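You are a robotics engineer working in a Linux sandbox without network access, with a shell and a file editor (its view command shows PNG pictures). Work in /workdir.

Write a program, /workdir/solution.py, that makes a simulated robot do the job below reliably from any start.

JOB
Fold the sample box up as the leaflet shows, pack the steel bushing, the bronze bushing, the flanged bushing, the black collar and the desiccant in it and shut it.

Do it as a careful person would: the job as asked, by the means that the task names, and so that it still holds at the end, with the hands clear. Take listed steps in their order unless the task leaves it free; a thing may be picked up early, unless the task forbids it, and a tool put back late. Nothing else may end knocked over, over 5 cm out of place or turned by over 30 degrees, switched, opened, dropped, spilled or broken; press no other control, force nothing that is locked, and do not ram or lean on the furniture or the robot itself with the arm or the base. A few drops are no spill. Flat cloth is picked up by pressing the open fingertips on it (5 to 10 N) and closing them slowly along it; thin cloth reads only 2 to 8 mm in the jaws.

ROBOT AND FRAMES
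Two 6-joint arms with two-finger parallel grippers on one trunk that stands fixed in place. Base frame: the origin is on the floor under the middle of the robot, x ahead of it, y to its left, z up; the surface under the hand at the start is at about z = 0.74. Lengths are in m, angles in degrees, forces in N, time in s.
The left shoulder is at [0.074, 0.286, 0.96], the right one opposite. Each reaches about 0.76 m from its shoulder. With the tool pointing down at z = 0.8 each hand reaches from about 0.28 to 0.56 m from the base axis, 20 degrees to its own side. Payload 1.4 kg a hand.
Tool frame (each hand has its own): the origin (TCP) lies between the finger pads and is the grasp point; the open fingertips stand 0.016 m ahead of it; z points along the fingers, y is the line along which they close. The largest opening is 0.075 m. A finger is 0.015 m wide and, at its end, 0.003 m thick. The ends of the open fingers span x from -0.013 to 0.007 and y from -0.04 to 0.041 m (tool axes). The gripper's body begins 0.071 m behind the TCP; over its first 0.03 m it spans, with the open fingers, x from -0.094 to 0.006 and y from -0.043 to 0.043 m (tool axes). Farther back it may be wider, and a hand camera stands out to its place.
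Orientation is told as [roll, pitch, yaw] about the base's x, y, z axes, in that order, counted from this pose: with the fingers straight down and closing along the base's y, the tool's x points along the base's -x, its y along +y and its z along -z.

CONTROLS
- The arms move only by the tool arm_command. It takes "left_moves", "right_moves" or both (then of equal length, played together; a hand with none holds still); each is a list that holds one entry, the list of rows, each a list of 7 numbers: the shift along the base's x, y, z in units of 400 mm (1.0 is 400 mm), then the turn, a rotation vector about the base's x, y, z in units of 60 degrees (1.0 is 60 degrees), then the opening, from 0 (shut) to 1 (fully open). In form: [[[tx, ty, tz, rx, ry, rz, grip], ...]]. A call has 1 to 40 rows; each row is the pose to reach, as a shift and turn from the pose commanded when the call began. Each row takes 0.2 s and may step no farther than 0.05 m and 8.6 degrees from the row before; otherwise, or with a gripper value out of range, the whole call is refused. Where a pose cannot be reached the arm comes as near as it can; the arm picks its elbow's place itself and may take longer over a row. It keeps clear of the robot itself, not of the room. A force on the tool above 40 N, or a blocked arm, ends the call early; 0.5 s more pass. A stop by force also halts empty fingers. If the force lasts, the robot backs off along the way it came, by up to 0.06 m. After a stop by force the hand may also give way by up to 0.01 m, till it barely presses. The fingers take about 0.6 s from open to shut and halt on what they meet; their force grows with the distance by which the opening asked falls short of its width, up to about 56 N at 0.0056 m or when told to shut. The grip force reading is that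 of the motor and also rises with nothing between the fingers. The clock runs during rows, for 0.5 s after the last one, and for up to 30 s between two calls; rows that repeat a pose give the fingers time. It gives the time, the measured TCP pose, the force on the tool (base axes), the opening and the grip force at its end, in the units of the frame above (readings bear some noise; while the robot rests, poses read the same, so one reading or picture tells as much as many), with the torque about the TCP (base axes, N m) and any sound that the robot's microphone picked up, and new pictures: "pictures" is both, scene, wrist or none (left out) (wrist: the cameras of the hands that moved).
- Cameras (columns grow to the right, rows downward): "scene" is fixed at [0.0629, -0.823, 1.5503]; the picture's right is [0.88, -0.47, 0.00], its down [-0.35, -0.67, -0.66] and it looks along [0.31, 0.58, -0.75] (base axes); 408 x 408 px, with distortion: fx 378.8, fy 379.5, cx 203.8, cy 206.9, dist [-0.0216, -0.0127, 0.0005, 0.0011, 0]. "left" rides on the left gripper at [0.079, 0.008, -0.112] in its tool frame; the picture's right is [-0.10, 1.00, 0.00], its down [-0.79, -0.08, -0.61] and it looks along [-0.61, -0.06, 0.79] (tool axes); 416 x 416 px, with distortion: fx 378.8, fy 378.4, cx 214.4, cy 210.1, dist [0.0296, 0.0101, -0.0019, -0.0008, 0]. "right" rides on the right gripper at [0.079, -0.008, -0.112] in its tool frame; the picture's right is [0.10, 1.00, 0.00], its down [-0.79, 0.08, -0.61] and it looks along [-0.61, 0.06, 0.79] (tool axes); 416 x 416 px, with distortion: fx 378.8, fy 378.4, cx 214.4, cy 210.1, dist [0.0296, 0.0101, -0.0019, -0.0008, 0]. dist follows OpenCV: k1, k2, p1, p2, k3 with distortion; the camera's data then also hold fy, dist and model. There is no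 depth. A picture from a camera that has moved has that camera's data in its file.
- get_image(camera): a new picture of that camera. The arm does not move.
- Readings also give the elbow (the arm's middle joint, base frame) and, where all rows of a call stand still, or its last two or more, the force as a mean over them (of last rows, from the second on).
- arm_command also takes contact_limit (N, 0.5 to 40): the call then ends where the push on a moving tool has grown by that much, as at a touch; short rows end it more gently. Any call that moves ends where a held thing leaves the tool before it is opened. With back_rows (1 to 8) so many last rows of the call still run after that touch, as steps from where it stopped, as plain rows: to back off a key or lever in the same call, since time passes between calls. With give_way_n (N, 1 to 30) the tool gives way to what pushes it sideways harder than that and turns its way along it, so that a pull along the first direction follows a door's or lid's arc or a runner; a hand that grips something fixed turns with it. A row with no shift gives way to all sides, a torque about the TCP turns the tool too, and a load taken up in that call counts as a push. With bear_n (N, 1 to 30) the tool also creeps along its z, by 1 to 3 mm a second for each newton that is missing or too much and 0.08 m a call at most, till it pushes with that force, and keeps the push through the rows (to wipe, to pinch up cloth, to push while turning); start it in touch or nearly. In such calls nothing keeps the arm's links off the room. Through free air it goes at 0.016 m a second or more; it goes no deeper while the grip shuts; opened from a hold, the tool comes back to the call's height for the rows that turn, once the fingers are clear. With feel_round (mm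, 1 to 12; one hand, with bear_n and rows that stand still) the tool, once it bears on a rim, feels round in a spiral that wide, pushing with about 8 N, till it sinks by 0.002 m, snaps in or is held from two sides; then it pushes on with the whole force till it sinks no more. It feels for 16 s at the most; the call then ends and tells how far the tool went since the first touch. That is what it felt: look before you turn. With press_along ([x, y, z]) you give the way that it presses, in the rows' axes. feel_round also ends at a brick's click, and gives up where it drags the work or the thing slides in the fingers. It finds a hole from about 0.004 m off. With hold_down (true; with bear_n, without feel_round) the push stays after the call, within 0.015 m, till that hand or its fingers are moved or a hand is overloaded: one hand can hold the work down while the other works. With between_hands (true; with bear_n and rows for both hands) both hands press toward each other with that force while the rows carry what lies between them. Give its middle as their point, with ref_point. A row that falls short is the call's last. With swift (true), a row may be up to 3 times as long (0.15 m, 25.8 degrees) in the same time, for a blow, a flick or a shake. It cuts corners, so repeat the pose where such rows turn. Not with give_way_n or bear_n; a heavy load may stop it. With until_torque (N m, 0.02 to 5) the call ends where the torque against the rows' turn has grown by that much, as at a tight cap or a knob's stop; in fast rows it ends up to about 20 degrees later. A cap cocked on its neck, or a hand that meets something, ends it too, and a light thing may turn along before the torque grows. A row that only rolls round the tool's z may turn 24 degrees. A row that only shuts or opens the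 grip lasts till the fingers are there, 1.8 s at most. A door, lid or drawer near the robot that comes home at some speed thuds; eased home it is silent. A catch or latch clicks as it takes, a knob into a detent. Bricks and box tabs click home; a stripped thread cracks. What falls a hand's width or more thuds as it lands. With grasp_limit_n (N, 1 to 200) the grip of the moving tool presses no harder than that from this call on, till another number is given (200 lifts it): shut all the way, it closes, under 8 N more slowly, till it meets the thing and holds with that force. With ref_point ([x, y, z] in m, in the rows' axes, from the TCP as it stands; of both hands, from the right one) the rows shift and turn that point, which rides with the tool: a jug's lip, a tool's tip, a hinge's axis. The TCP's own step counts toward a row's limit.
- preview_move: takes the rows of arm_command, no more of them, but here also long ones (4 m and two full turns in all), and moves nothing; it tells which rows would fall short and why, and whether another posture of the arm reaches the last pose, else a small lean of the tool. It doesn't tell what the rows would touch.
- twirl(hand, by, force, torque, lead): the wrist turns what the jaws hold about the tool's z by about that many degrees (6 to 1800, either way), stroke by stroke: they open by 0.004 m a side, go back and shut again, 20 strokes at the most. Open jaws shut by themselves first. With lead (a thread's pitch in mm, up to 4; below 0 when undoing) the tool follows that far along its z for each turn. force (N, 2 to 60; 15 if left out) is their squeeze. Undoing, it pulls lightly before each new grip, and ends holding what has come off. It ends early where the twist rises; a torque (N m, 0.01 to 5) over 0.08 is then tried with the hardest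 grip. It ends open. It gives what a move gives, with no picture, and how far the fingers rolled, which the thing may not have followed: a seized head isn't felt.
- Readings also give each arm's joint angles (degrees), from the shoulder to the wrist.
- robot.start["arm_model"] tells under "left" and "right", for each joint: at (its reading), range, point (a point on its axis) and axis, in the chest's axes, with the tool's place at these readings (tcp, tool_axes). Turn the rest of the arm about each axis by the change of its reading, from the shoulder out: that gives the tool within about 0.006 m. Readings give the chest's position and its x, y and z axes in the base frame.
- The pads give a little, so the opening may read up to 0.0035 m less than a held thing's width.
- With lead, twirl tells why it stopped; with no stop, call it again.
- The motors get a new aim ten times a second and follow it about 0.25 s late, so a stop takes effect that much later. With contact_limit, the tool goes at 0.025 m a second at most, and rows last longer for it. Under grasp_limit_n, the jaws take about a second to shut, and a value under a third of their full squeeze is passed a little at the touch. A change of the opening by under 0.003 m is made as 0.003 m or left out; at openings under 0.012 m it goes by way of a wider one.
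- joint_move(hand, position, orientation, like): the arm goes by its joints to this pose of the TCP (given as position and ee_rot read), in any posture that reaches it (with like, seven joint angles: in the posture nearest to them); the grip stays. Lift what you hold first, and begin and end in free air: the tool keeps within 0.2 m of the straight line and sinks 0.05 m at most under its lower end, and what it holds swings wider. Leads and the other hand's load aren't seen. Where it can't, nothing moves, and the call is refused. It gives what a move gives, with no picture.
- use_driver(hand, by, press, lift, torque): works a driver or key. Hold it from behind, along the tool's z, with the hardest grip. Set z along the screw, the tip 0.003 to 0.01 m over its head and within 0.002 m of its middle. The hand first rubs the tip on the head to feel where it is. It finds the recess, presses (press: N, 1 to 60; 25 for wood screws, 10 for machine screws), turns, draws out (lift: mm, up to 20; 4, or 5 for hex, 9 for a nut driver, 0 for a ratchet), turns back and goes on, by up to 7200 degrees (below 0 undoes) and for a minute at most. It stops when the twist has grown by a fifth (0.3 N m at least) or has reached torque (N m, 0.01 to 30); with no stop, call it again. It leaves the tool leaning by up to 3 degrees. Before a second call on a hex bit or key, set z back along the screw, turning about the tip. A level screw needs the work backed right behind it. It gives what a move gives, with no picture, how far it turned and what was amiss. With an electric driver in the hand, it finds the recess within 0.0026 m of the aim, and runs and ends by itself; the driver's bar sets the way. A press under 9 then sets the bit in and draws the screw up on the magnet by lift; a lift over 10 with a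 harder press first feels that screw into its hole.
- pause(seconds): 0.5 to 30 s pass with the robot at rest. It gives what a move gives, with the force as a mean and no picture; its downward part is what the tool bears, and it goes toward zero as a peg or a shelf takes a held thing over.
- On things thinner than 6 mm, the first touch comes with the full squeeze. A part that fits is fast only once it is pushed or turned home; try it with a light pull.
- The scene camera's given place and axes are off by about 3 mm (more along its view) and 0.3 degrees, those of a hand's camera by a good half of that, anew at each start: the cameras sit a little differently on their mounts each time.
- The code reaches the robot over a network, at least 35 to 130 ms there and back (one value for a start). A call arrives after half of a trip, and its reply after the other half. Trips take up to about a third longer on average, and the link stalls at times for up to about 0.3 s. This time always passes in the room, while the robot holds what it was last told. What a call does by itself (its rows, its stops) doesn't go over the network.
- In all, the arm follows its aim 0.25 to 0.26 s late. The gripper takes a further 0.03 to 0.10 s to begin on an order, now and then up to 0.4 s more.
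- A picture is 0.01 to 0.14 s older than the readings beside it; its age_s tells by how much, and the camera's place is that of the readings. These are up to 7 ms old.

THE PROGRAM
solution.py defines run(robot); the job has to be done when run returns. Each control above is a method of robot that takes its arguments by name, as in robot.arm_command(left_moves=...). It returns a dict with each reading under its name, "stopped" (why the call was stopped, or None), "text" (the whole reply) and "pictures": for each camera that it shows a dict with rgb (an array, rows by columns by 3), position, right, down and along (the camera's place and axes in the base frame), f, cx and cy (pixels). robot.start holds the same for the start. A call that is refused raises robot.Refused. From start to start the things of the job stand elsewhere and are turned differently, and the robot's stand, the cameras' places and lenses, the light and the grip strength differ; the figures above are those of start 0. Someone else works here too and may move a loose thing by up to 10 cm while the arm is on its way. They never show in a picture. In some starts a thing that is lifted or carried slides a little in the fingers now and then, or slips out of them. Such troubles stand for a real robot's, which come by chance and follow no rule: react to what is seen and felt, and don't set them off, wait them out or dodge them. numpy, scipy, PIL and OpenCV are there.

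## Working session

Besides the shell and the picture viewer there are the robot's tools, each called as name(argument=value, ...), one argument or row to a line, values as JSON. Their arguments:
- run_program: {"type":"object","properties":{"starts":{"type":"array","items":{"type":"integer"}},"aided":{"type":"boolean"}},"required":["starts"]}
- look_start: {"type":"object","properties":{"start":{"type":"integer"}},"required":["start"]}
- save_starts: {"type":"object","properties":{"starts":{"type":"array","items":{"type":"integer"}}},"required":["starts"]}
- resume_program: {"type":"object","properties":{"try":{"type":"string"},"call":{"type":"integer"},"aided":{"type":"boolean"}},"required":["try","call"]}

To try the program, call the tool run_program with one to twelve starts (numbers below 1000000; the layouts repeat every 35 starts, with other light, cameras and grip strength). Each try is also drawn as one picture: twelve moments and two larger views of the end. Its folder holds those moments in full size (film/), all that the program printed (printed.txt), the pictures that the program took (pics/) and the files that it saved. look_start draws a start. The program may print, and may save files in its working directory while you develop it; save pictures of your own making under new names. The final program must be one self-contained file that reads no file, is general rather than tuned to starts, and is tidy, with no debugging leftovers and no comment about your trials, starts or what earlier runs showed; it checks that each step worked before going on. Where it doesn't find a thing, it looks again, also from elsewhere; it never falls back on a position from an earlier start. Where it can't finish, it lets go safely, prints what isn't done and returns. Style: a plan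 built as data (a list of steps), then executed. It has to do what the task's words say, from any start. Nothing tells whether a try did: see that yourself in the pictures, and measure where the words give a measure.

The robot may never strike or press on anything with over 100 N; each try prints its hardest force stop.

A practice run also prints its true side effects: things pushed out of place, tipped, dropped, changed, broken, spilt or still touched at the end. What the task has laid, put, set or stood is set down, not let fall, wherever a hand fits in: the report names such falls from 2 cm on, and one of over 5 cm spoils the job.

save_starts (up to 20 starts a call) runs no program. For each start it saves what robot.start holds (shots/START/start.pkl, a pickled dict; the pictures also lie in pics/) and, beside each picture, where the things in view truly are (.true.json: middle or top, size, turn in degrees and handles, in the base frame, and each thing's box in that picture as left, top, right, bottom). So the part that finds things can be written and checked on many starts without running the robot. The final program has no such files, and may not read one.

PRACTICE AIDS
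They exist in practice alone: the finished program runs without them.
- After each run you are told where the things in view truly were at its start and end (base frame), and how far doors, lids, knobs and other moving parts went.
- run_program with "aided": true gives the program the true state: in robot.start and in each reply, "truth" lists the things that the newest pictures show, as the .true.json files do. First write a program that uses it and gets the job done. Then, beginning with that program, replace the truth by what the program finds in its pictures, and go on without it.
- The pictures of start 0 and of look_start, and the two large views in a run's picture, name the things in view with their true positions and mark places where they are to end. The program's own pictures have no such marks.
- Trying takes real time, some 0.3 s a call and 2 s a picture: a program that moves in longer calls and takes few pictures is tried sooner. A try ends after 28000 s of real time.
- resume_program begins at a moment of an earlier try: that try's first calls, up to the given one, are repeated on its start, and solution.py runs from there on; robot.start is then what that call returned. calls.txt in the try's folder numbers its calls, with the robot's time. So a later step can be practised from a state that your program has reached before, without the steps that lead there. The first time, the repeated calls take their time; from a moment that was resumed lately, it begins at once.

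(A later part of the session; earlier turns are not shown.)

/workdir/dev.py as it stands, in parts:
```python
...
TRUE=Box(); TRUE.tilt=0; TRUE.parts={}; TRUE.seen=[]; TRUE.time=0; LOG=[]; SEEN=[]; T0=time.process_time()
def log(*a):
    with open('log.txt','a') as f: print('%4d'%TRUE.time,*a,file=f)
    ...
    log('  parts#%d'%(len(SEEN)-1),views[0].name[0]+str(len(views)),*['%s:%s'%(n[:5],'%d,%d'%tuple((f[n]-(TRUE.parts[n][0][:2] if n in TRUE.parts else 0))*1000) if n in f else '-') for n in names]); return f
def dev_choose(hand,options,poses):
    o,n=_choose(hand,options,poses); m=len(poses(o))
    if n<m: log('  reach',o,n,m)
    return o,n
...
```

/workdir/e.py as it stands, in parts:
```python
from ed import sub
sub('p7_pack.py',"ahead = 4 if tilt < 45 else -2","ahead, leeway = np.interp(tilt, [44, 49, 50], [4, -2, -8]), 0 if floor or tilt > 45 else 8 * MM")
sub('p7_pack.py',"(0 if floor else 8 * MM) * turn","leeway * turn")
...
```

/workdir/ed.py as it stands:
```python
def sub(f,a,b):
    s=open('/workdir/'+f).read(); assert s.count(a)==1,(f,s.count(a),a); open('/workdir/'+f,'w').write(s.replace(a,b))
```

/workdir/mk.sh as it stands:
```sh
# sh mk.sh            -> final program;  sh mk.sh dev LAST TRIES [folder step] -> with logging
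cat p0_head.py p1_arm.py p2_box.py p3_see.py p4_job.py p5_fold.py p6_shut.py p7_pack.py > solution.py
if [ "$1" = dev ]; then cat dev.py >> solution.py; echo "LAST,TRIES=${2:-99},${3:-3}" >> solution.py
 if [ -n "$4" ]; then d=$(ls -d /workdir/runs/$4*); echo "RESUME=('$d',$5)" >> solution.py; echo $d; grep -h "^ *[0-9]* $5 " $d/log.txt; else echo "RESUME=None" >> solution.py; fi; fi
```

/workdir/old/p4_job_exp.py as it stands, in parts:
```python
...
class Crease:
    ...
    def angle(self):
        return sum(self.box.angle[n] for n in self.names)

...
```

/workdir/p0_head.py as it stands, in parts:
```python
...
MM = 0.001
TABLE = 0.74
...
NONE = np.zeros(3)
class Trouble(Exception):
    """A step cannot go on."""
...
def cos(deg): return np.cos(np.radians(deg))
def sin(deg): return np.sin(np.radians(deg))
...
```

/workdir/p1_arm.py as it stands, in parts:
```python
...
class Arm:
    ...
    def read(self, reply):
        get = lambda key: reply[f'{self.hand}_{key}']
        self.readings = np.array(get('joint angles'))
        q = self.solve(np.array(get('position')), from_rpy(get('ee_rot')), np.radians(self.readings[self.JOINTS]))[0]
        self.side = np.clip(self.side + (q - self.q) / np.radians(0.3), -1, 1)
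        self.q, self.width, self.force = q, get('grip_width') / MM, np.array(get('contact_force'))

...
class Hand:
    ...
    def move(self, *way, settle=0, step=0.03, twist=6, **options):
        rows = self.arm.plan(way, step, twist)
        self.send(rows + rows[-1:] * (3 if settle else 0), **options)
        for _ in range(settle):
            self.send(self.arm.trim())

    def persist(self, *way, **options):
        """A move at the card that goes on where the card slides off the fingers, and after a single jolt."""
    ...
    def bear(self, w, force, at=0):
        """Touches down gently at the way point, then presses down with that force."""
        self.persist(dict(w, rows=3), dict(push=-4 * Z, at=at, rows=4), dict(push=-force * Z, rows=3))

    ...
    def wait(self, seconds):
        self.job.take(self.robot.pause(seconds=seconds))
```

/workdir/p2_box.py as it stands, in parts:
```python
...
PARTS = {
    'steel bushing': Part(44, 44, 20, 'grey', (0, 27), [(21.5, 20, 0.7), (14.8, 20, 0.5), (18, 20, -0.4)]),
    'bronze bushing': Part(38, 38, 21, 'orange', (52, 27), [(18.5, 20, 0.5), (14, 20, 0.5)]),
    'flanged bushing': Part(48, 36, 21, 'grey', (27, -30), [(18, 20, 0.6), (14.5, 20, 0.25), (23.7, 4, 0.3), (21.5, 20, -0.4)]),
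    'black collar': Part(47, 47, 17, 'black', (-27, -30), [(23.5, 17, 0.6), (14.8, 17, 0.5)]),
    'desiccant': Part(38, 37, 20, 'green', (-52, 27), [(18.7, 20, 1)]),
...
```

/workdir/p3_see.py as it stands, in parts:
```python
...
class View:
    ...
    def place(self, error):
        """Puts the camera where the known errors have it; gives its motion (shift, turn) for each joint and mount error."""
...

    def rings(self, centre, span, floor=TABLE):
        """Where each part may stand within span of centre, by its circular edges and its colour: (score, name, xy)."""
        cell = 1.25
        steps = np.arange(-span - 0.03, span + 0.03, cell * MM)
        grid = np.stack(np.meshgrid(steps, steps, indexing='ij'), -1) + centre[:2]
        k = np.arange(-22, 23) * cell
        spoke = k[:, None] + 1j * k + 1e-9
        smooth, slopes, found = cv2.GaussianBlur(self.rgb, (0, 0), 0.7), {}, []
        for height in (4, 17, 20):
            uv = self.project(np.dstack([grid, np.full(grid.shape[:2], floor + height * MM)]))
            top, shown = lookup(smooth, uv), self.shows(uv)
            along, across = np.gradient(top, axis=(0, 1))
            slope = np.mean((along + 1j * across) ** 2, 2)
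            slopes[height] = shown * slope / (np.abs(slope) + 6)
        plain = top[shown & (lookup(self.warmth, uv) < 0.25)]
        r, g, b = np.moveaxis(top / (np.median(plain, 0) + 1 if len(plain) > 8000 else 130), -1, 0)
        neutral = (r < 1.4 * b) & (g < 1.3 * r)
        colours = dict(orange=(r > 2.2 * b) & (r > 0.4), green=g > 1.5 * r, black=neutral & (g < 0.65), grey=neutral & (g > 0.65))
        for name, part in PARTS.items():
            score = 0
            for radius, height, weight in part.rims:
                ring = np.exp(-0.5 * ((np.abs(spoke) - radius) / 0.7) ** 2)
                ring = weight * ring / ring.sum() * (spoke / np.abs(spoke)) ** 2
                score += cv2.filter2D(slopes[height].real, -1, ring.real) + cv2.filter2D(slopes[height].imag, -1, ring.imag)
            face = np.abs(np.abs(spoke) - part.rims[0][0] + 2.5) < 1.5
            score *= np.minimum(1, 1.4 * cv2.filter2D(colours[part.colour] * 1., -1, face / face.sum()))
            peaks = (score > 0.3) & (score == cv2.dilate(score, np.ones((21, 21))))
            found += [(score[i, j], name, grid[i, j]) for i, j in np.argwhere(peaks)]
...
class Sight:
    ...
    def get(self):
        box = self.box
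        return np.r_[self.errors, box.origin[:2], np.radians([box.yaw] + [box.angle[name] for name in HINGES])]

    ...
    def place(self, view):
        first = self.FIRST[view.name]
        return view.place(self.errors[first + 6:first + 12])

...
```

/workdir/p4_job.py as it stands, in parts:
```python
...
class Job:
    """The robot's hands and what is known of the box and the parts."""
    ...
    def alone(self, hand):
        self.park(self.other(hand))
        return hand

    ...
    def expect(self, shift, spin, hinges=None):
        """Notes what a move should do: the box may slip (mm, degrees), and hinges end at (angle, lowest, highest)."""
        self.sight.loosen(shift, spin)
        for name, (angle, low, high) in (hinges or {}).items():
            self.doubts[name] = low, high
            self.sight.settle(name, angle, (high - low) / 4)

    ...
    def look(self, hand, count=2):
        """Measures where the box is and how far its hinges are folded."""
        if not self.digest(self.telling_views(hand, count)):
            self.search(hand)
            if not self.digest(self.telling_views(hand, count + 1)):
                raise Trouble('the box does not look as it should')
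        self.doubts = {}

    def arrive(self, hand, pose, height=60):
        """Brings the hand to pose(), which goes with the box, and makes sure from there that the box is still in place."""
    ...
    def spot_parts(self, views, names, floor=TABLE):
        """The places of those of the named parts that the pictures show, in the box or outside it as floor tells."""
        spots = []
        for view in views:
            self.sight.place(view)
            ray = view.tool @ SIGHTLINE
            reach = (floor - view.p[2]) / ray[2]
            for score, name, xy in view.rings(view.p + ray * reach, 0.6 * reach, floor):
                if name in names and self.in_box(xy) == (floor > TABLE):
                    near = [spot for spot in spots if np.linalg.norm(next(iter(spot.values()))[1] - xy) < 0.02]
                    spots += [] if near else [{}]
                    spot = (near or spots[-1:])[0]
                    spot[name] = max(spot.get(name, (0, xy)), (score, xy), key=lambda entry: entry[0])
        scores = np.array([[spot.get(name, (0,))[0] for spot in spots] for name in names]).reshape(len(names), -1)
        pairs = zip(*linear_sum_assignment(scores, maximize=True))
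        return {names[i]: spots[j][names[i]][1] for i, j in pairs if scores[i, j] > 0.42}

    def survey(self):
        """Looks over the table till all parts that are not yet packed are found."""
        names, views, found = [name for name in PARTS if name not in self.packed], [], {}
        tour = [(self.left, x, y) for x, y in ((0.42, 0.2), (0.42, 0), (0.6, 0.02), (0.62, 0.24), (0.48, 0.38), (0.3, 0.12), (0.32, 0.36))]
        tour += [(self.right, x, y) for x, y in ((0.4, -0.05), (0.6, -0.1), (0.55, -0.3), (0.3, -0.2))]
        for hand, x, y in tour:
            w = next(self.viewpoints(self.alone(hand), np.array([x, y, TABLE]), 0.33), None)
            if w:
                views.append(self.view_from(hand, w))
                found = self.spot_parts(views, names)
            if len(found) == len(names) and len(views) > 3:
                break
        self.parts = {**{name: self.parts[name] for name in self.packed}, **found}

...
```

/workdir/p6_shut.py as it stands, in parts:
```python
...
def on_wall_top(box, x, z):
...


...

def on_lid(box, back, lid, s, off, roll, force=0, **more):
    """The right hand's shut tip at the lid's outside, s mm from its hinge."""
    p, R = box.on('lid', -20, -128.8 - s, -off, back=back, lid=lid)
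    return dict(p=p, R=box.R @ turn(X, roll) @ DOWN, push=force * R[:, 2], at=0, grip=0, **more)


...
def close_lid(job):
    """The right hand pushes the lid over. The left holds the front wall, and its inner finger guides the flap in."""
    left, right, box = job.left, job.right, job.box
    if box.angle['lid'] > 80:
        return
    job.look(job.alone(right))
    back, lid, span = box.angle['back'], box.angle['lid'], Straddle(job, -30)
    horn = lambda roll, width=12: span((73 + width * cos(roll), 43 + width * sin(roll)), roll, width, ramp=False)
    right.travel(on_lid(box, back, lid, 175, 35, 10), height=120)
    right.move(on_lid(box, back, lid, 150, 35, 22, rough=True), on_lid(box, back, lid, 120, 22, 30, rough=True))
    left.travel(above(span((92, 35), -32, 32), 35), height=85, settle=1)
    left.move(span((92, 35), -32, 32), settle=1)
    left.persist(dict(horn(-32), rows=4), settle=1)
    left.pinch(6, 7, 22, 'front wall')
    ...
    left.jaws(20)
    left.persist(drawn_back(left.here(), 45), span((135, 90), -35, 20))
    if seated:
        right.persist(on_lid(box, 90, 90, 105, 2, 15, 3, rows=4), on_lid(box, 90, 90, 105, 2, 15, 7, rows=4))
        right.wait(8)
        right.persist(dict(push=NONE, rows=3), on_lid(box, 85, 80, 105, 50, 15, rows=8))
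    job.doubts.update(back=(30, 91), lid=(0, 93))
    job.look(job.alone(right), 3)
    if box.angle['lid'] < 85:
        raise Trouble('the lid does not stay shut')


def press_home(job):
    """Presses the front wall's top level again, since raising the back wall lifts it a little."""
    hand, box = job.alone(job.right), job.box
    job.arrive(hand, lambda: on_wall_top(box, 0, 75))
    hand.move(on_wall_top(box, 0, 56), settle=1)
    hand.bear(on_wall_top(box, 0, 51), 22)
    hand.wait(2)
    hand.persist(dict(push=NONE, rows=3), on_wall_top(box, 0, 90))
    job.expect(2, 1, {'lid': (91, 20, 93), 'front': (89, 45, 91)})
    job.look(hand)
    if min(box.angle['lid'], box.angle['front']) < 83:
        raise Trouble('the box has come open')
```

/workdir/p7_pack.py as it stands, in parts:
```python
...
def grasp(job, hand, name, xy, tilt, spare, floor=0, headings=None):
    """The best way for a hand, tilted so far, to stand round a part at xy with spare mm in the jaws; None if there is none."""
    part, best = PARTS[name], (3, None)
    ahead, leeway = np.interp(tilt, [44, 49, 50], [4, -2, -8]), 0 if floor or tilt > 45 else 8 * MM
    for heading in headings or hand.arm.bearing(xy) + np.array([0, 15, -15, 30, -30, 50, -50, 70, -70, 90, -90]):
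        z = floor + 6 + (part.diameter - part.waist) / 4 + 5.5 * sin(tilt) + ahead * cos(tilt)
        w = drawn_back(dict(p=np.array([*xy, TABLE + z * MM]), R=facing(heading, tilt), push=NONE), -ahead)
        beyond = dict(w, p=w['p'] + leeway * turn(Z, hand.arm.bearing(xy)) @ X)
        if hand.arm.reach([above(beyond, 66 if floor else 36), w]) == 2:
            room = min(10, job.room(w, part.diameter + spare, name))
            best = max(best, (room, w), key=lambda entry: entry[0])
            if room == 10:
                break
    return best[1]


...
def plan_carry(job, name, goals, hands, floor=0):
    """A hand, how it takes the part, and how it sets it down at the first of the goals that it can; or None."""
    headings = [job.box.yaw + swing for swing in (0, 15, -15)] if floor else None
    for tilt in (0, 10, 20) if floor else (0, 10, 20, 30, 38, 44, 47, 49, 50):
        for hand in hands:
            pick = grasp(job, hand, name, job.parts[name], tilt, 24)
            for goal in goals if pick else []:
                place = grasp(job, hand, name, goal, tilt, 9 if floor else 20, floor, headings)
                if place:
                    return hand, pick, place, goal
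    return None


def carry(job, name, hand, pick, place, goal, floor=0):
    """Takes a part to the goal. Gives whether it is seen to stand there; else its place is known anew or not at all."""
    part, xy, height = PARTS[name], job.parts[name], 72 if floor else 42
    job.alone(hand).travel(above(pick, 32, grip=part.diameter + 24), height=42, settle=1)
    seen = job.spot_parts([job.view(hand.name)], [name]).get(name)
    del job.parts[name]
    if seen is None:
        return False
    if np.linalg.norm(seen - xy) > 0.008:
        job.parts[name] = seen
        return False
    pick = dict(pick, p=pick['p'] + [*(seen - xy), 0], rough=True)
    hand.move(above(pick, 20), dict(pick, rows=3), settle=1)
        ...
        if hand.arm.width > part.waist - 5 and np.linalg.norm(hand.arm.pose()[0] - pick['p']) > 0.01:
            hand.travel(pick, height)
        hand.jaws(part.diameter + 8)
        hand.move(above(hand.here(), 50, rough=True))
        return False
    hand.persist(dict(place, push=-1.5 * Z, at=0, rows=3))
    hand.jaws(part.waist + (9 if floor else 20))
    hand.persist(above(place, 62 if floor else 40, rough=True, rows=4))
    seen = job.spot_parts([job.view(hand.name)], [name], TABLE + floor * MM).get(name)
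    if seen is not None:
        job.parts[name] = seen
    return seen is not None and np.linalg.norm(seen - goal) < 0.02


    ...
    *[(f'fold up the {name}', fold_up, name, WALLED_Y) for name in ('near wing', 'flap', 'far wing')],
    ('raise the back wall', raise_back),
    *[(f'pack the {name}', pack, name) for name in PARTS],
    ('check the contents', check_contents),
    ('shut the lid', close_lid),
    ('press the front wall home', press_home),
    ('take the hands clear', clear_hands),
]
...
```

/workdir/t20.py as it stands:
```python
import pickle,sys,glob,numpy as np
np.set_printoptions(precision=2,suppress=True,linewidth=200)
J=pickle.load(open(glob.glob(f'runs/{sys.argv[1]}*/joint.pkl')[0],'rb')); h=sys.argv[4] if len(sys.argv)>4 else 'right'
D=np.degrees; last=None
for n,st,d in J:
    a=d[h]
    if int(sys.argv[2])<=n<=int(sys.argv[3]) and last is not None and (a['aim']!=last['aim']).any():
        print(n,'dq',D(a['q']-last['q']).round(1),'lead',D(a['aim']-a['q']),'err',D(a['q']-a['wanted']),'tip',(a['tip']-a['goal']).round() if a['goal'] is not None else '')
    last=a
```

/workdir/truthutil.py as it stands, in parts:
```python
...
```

```bash
cd /workdir; python3 - <<'E'
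from ed import sub
f='p3_see.py'
sub(f,"def rings(self, centre, span, floor=TABLE):","def rings(self, names, centre, span, floor):")
sub(f,"Where each part may stand","Where the named parts may stand")
sub(f,"black=neutral & (g < 0.65), grey=neutral & (g > 0.65))\n        for name, part in PARTS.items():\n            score = 0","black=neutral & (g < 0.6), grey=neutral & (g > 0.47))\n        for name in names:\n            part, score = PARTS[name], 0")
f='p4_job.py'
sub(f,"view.rings(view.p + ray * reach, 0.6 * reach, floor):\n                if name in names and self.in_box","view.rings(names, view.p + ray * reach, 0.6 * reach, floor):\n                if self.in_box")
sub(f,"    def survey(self):",'''    def sight_part(self, hand, name, xy, floor=0):
        """Where a part near xy stands for this hand, or None. How large it looks tells how far away it is."""
        view = self.view(hand.name)
        self.sight.place(view)
        found = [(score, spot) for height in range(-8, 7, 2)
                 for score, _, spot in view.rings([name], xy, 0.055, TABLE + (floor + height) * MM) if np.linalg.norm(spot - xy) < 0.035]
        best, at = max(found, default=(0, xy), key=lambda entry: entry[0])
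        if best > 0.42:
            return np.mean([spot for score, spot in found if score > best - 0.06 and np.linalg.norm(spot - at) < 0.015], 0)
        return None

    def survey(self):''')
f='p7_pack.py'
sub(f,"seen = job.spot_parts([job.view(hand.name)], [name]).get(name)","seen = job.sight_part(hand, name, xy)")
sub(f,"seen = job.spot_parts([job.view(hand.name)], [name], TABLE + floor * MM).get(name)","seen = job.sight_part(hand, name, goal, floor)")
sub(f,"np.interp(tilt, [44, 49, 50], [4, -2, -8])","np.interp(tilt, [44, 51, 52], [4, -2, -8])")
sub(f,"z = floor + 6 + (part.diameter - part.waist) / 4 + 5.5 * sin(tilt) + ahead * cos(tilt)","z = floor + max(6 + (part.diameter - part.waist) / 4, 1.6 * (tilt - 45)) + 5.5 * sin(tilt) + ahead * cos(tilt)")
sub(f,"(0, 10, 20, 30, 38, 44, 47, 49, 50)","(0, 10, 20, 30, 38, 44, 47, 49, 51, 52)")
sub(f,"""    ('shut the lid', close_lid),
    ('press the front wall home', press_home),
""","""    ('shut the lid', close_lid),
""")
sub(f,"""    ('raise the back wall', raise_back),
""","""    ('raise the back wall', raise_back),
    ('press the front wall home', press_home),
""")
f='p6_shut.py'
s=open(f).read()
a=s.index("def press_home"); t=s[a:]; s=s[:a].rstrip()+'\n'
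t='''def press_home(job):
    """Presses the front wall's top level again, since raising the back wall lifts it a little."""
    hand, box = job.alone(job.right), job.box
    job.arrive(hand, lambda: on_wall_top(box, 0, 75))
    hand.move(on_wall_top(box, 0, 56), settle=1)
    hand.bear(on_wall_top(box, 0, 51), 22)
    hand.wait(2)
    hand.persist(dict(push=NONE, rows=3), on_wall_top(box, 0, 90))
    job.expect(2, 1, {'front': (89, 45, 91), 'top': (88, 84, 90), 'inner': (91, 90, 96)})
    job.look(hand)
    if box.angle['front'] < 80:
        raise Trouble('the front wall has come open')


'''
a=s.index("def on_lid"); s=s[:a]+t+s[a:]
s=s.replace("    if box.angle['lid'] < 85:\n        raise Trouble('the lid does not stay shut')","    if box.angle['lid'] + box.angle['back'] < 172:\n        raise Trouble('the lid does not stay shut')")
s=s.replace("    if box.angle['lid'] > 80:\n        return\n","")
open(f,'w').write(s)
sub('dev.py',"def dev_choose(","""_sp=Job.sight_part
def dev_sp(job,hand,name,xy,floor=0):
    v=job.view(hand.name); job.view=lambda n:v; f=_sp(job,hand,name,xy,floor); del job.view
    SEEN.append(dict(t=TRUE.time,x=job.sight.get(),views=[v.record],names=[name],floor=TABLE+floor*MM,parts=dict(TRUE.parts)))
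    log('  part#%d'%(len(SEEN)-1),hand.name[0],name[:5],'-' if f is None else '%d,%d moved %d'%(*(f-(TRUE.parts[name][0][:2] if name in TRUE.parts else 0))*1000,np.linalg.norm(f-xy)*1000)); return f
Job.sight_part=dev_sp
def dev_choose(""")
E
grep -n "spot_parts\|rings" dry.py; grep "prise" runs/088_start18/trace.txt | grep -v arrive | sed 's/|\([^|]*\)|//; s/fr=.*nbe=[0-9]*//; s/ fs=[0-9]* ffe=[0-9]* fbe=[0-9]*//; s/prise:[0-9]*//' | cut -c1-100 | head -70
```

```text
45:    Job.spot_parts=lambda j,v,names,floor=TABLE:{k:P[k] for k in names if (np.abs(j.box.local([*P[k],TABLE])[:2])<(95,80)).all()==(floor>TABLE)}
522 1326 r  [-112 -217   24] w52.3 g0 [0 0 3]  
523 1328 r  [-110 -219   27] w52.3 g0 [ 1  0 -4]  
524 1330 r /bear:253 [-115 -218   14] w52.3 g0 [-1 -1 23]  
525 1332 r  [-109 -217   13] w43.3 g14 [-6  0 26]  
526 1336 r  [-103 -216   18] w42.9 g12 [-6  0 24]   nw=15
527 1339 r  [-101 -216   20] w42.5 g10 [-8  1 23]   nw=20
528 1343 r  [ -99 -216   22] w41.3 g12 [-7  1 24]   nw=26
529 1347 r  [ -96 -215   23] w41.0 g10 [-7  2 24]   nw=32
530 1351 r  [ -94 -215   23] w39.4 g8 [-7  1 23]   nw=37
531 1354 r  [ -94 -214   23] w35.5 g13 [-8  1 22]   nw=40
532 1357 r  [-119 -223   79] w74.9 g0 [ 3 -1  1]   nw=18
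602 1544 r  [ -12 -305   26] w53.8 g0 [0 0 1]   nw=87
603 1545 r  [ -11 -305   28] w53.8 g0 [ 3 -3 -1]   nw=87
604 1548 r /bear:253 [ -12 -305   15] w53.8 g0 [ 0  0 25]   nw=87
605 1549 r  [ -12 -302   14] w44.1 g13 [ 0 -3 26]   nw=87
606 1553 r  [ -11 -296   21] w43.7 g10 [ 2 -7 20]   nw=87
607 1557 r  [ -11 -293   23] w43.3 g8 [ 1 -6 19]   nw=87
608 1561 r  [ -11 -290   25] w42.5 g12 [ 1 -7 20]   nw=87
609 1564 r  [ -12 -287   26] w42.1 g9 [ 2 -7 19]   nw=87
610 1568 r  [ -11 -286   27] w35.5 g8 [-1 -7 17]   nw=87
611 1572 r  [ -12 -280   26] w35.5 g8 [-1 -5 24]   nw=87
612 1575 r  [ -10 -316   82] w74.9 g0 [-1  1 -3]   nw=87
671 1750 r  [ 124 -213   29] w51.5 g0 [0 0 2]   nw=87
672 1751 r  [ 120 -212   26] w51.5 g0 [-7  1  1]   nw=87
673 1754 r /bear:253 [ 120 -211   13] w51.5 g0 [-2  0 25]   nw=87
674 1755 r  [ 120 -212   15] w46.0 g11 [ 4  1 21]   nw=87
675 1759 r  [ 114 -213   22] w44.5 g10 [ 6  0 13]   nw=87 fw=15
676 1763 r  [ 108 -212   23] w31.6 g0 [ 5  0 12]   nw=87 fw=4
677 1766 r  [ 136 -210   82] w74.9 g0 [-6  1  1]   nw=87 fw=4
686 1785 r  [ 123 -213   28] w51.5 g0 [-1  1  2]   nw=87 fw=4
687 1786 r  [ 123 -213   28] w51.5 g0 [1 0 1]   nw=87 fw=4
688 1788 r /bear:253 [ 121 -212   14] w51.5 g0 [-2  2 24]   nw=87 fw=4
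689 1790 r  [ 120 -212   15] w45.6 g15 [ 3  0 21]   nw=87 fw=5
690 1794 r  [ 114 -212   22] w44.9 g11 [ 6  0 13]   nw=87 fw=16
691 1798 r  [ 112 -212   25] w44.5 g9 [ 5  0 11]   nw=87 fw=22
692 1801 r  [ 107 -212   26] w34.7 g0 [ 5  0 10]   nw=87 fw=8
693 1805 r  [ 104 -212   28] w34.7 g0 [4 0 8]   nw=87 fw=8
694 1809 r  [ 102 -212   29] w34.7 g0 [ 5 -1  6]   nw=87 fw=8
695 1813 r  [  98 -212   30] w34.7 g0 [5 0 6]   nw=87 fw=8
696 1815 r  [ 148 -212   88] w74.9 g0 [-6  0  0]   nw=87 fw=8
705 1834 r  [ 123 -213   29] w50.7 g0 [0 1 2]   nw=87 fw=8
706 1835 r  [ 119 -211   25] w50.7 g0 [-7  2  1]   nw=87 fw=8
707 1838 r /bear:253 [ 120 -212   14] w50.7 g0 [-1  1 24]   nw=87 fw=8
708 1840 r  [ 119 -212   15] w45.2 g15 [ 3  0 21]   nw=87 fw=9
709 1843 r  [ 113 -212   22] w44.5 g11 [ 6  0 13]   nw=87 fw=23
710 1847 r  [ 110 -212   24] w35.1 g16 [ 3  1 10]   nw=87 fw=18
711 1851 r  [ 109 -212   26] w34.7 g14 [5 1 9]   nw=87 fw=22
712 1855 r  [ 103 -212   28] w34.7 g13 [5 0 9]   nw=87 fw=27
713 1858 r  [ 100 -212   30] w34.7 g13 [4 0 8]   nw=87 fw=33
714 1862 r  [  96 -212   31] w34.7 g12 [5 0 7]   nw=87 fw=38
715 1865 r  [ 147 -213   87] w74.5 g0 [-5  0  1]   nw=87 fw=16
```

```bash
cd /workdir; python3 t20.py 088_start18 523 531; echo; python3 t20.py 088_start18 687 695; echo;  python3 t20.py 088_start18 603 610
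```

```text
523 dq [ 0.  -0.4 -0.4  0.5 -0.1  0.3] lead [-0.19 -1.14 -0.7   0.59 -0.22  0.76] err [-0.22 -0.05 -0.    0.11 -0.26 -0.36] tip [0. 0. 0.]
524 dq [-0.2  2.4  1.1 -3.   0.4 -0. ] lead [-0.08  4.51  2.24 -1.5   5.42  0.14] err [-0.44  0.93  0.83 -1.21  0.11 -0.39] tip [-5.  3. -6.]
525 dq [ 0.7  0.8 -1.3  0.8 -0.3  0.7] lead [ 0.76  4.68  1.57 -2.68  6.96  0.9 ] err [-0.19  0.81  0.08  0.03 -0.23 -0.22] tip [-3.  0. -3.]
526 dq [  4.9   5.3 -10.5  13.8   7.    5.2] lead [ 0.78  4.38  0.84 -8.54  3.02  2.47] err [ 0.16  0.87 -0.27  0.23 -0.13  0.27] tip [-1.  1. -3.]
527 dq [ 1.6  2.7 -4.4  5.4  2.3  2. ] lead [  1.06   4.87  -0.07 -10.13   2.33   3.23] err [-0.12  0.39  0.43 -0.73 -0.62  0.03] tip [-0.  1. -3.]
528 dq [ 1.9  3.9 -5.8  7.   2.7  2.7] lead [  0.89   4.62   0.11 -13.2    1.07   3.42] err [ 0.05  0.63  0.02 -0.27 -0.41  0.35] tip [ 0.  1. -3.]
529 dq [ 1.5  4.  -5.5  6.3  2.1  2.4] lead [  0.93   4.69  -0.29 -15.48   0.3    3.92] err [ 0.01  0.56  0.18 -0.64 -0.55  0.33] tip [ 1.  1. -4.]
530 dq [ 1.6  4.4 -5.9  6.7  2.1  2.6] lead [  0.78   4.64  -0.59 -17.99  -0.56   4.25] err [ 0.16  0.6   0.25 -0.76 -0.46  0.47] tip [ 1.  1. -5.]
531 dq [ 1.2  4.6 -5.8  6.6  1.9  2.2] lead [  0.83   4.37  -1.44 -17.75  -1.01   4.5 ] err [ 0.07  0.46  0.84 -1.2  -0.35  0.22] tip [-1.  2. -6.]

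687 dq [ 0.  -0.   0.1 -0.  -0.   0.4] lead [-0.14  0.67  0.24 -0.39 -0.05  0.79] err [-0.3   0.02  0.15 -0.31 -0.05 -0.39] tip [-0. -0. -0.]
688 dq [-0.1  1.5  0.7 -1.8 -0.4  0.2] lead [-0.2   7.97  3.79 -2.09 -6.16  0.19] err [-0.36  0.73  0.56 -1.1  -0.48 -0.15] tip [-2.  1. -8.]
689 dq [-0.  -0.9  1.5 -1.1 -0.   0.1] lead [-0.27  5.71  3.89 -2.14 -6.79 -0.2 ] err [-0.3   0.31  0.42 -1.03 -0.52 -0.  ] tip [-0.  1. -5.]
690 dq [ -0.8 -10.3  19.2 -19.7  -1.9  -1.4] lead [-0.67  4.07  3.1   5.57 -4.06  0.69] err [-0.14 -0.11  0.99 -0.91 -0.06 -0.5 ] tip [-3.  2. -3.]
691 dq [-0.6 -3.4  7.  -8.3 -1.4 -0.4] lead [-0.58  3.27  3.46  6.05 -3.08  0.96] err [-0.21  0.12  0.4  -0.11 -0.24 -0.58] tip [-4.  2. -3.]
692 dq [-0.6 -3.1  7.5 -9.  -1.3 -0.4] lead [-0.49  2.82  2.97  6.73 -2.46  1.25] err [-0.27  0.1   0.69  0.2  -0.19 -0.73] tip [-7.  2. -5.]
693 dq [-0.6 -2.3  6.7 -9.6 -1.5 -0. ] lead [-0.47  2.37  2.9   7.41 -1.87  1.28] err [-0.28  0.17  0.58  0.29 -0.21 -0.65] tip [-7.  2. -5.]
694 dq [-0.7 -1.5  6.1 -9.8 -1.7 -0. ] lead [-0.43  1.98  2.97  7.75 -1.26  1.58] err [-0.31  0.26  0.35  0.59 -0.34 -0.67] tip [-6.  2. -6.]
695 dq [ -0.7  -0.7   6.  -10.6  -1.6   0.7] lead [-0.42  1.81  2.74  8.19 -0.93  2.4 ] err [-0.31  0.19  0.43  0.72 -0.27 -0.07] tip [-7.  2. -6.]

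603 dq [ 0.1 -0.1 -0.1  0.1  0.1  0.4] lead [ 0.47 -1.33  0.48 -0.56 -0.41  0.64] err [-0.4   0.14 -0.18 -0.12 -0.02 -0.24] tip [-1. -2. -0.]
604 dq [-0.   1.4  0.8 -2.3  0.2  0.1] lead [ 0.2   6.74  3.14 -6.68 -1.8   0.1 ] err [-0.42  0.71  0.34 -1.34  0.14 -0.15] tip [-2. -2. -6.]
605 dq [ 0.4 -0.   0.3 -0.1 -0.   0.5] lead [ 1.01  6.38  3.62 -7.37 -1.39  0.76] err [-0.44  0.7  -0.18 -0.65  0.13 -0.08] tip [-2. -5. -4.]
606 dq [  4.3  -5.6   9.7 -10.1   9.1   4.1] lead [ 1.71  4.81  3.55 -1.73 -5.51  2.78] err [-0.34  0.14  0.58 -1.05 -0.26 -0.03] tip [-3. -2. -4.]
607 dq [ 2.  -1.8  3.7 -4.2  4.3  1.5] lead [ 1.81  4.88  3.38 -0.46 -6.94  3.46] err [-0.45  0.04  0.79 -1.18 -0.66 -0.19] tip [-3. -1. -4.]
608 dq [ 2.3 -1.1  3.1 -3.8  5.   1.8] lead [ 1.72  4.75  3.48  0.35 -8.9   3.8 ] err [-0.36  0.11  0.71 -1.06 -0.54 -0.02] tip [-4. -1. -4.]
609 dq [ 2.1 -0.9  3.1 -3.8  4.5  1.3] lead [  1.91   4.82   3.25   1.06 -10.19   4.53] err [-0.54 -0.02  0.91 -1.09 -1.09 -0.27] tip [-4. -0. -5.]
610 dq [ 2.1 -0.3  2.7 -4.7  5.5  1.5] lead [  2.04   4.58   2.82   2.55 -11.78   4.83] err [-0.7  -0.04  1.16 -2.19 -0.86 -0.22] tip [-3. -3. -5.]
```

```bash
cd /workdir; sed -i 's/^    Job.spot_parts=/    Job.sight_part=lambda j,h,name,xy,floor=0:P[name]\n    Job.spot_parts=/' dry.py; sh mk.sh dev 99 3; python3 dry.py 8 19 25 34 2>&1 | tail -18
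```

```text
   carry black collar left 0 [0.52 0.12] True
   reach (0, 1) 16 18
   carry flanged bushing left 49 [ 0.46 -0.06] True
8 done t1488 n602 p65 cpu14
   carry desiccant left 47 [ 0.36 -0.06] True
19 done t1412 n548 p61 cpu13
   reach (0, 1) 17 18
   carry black collar left 47 [ 0.36 -0.06] True
25 done t1514 n617 p65 cpu16
   carry steel bushing left 0 [0.32 0.04] True
   carry desiccant left 44 [ 0.36 -0.06] True
34 done t1406 n548 p61 cpu14
```

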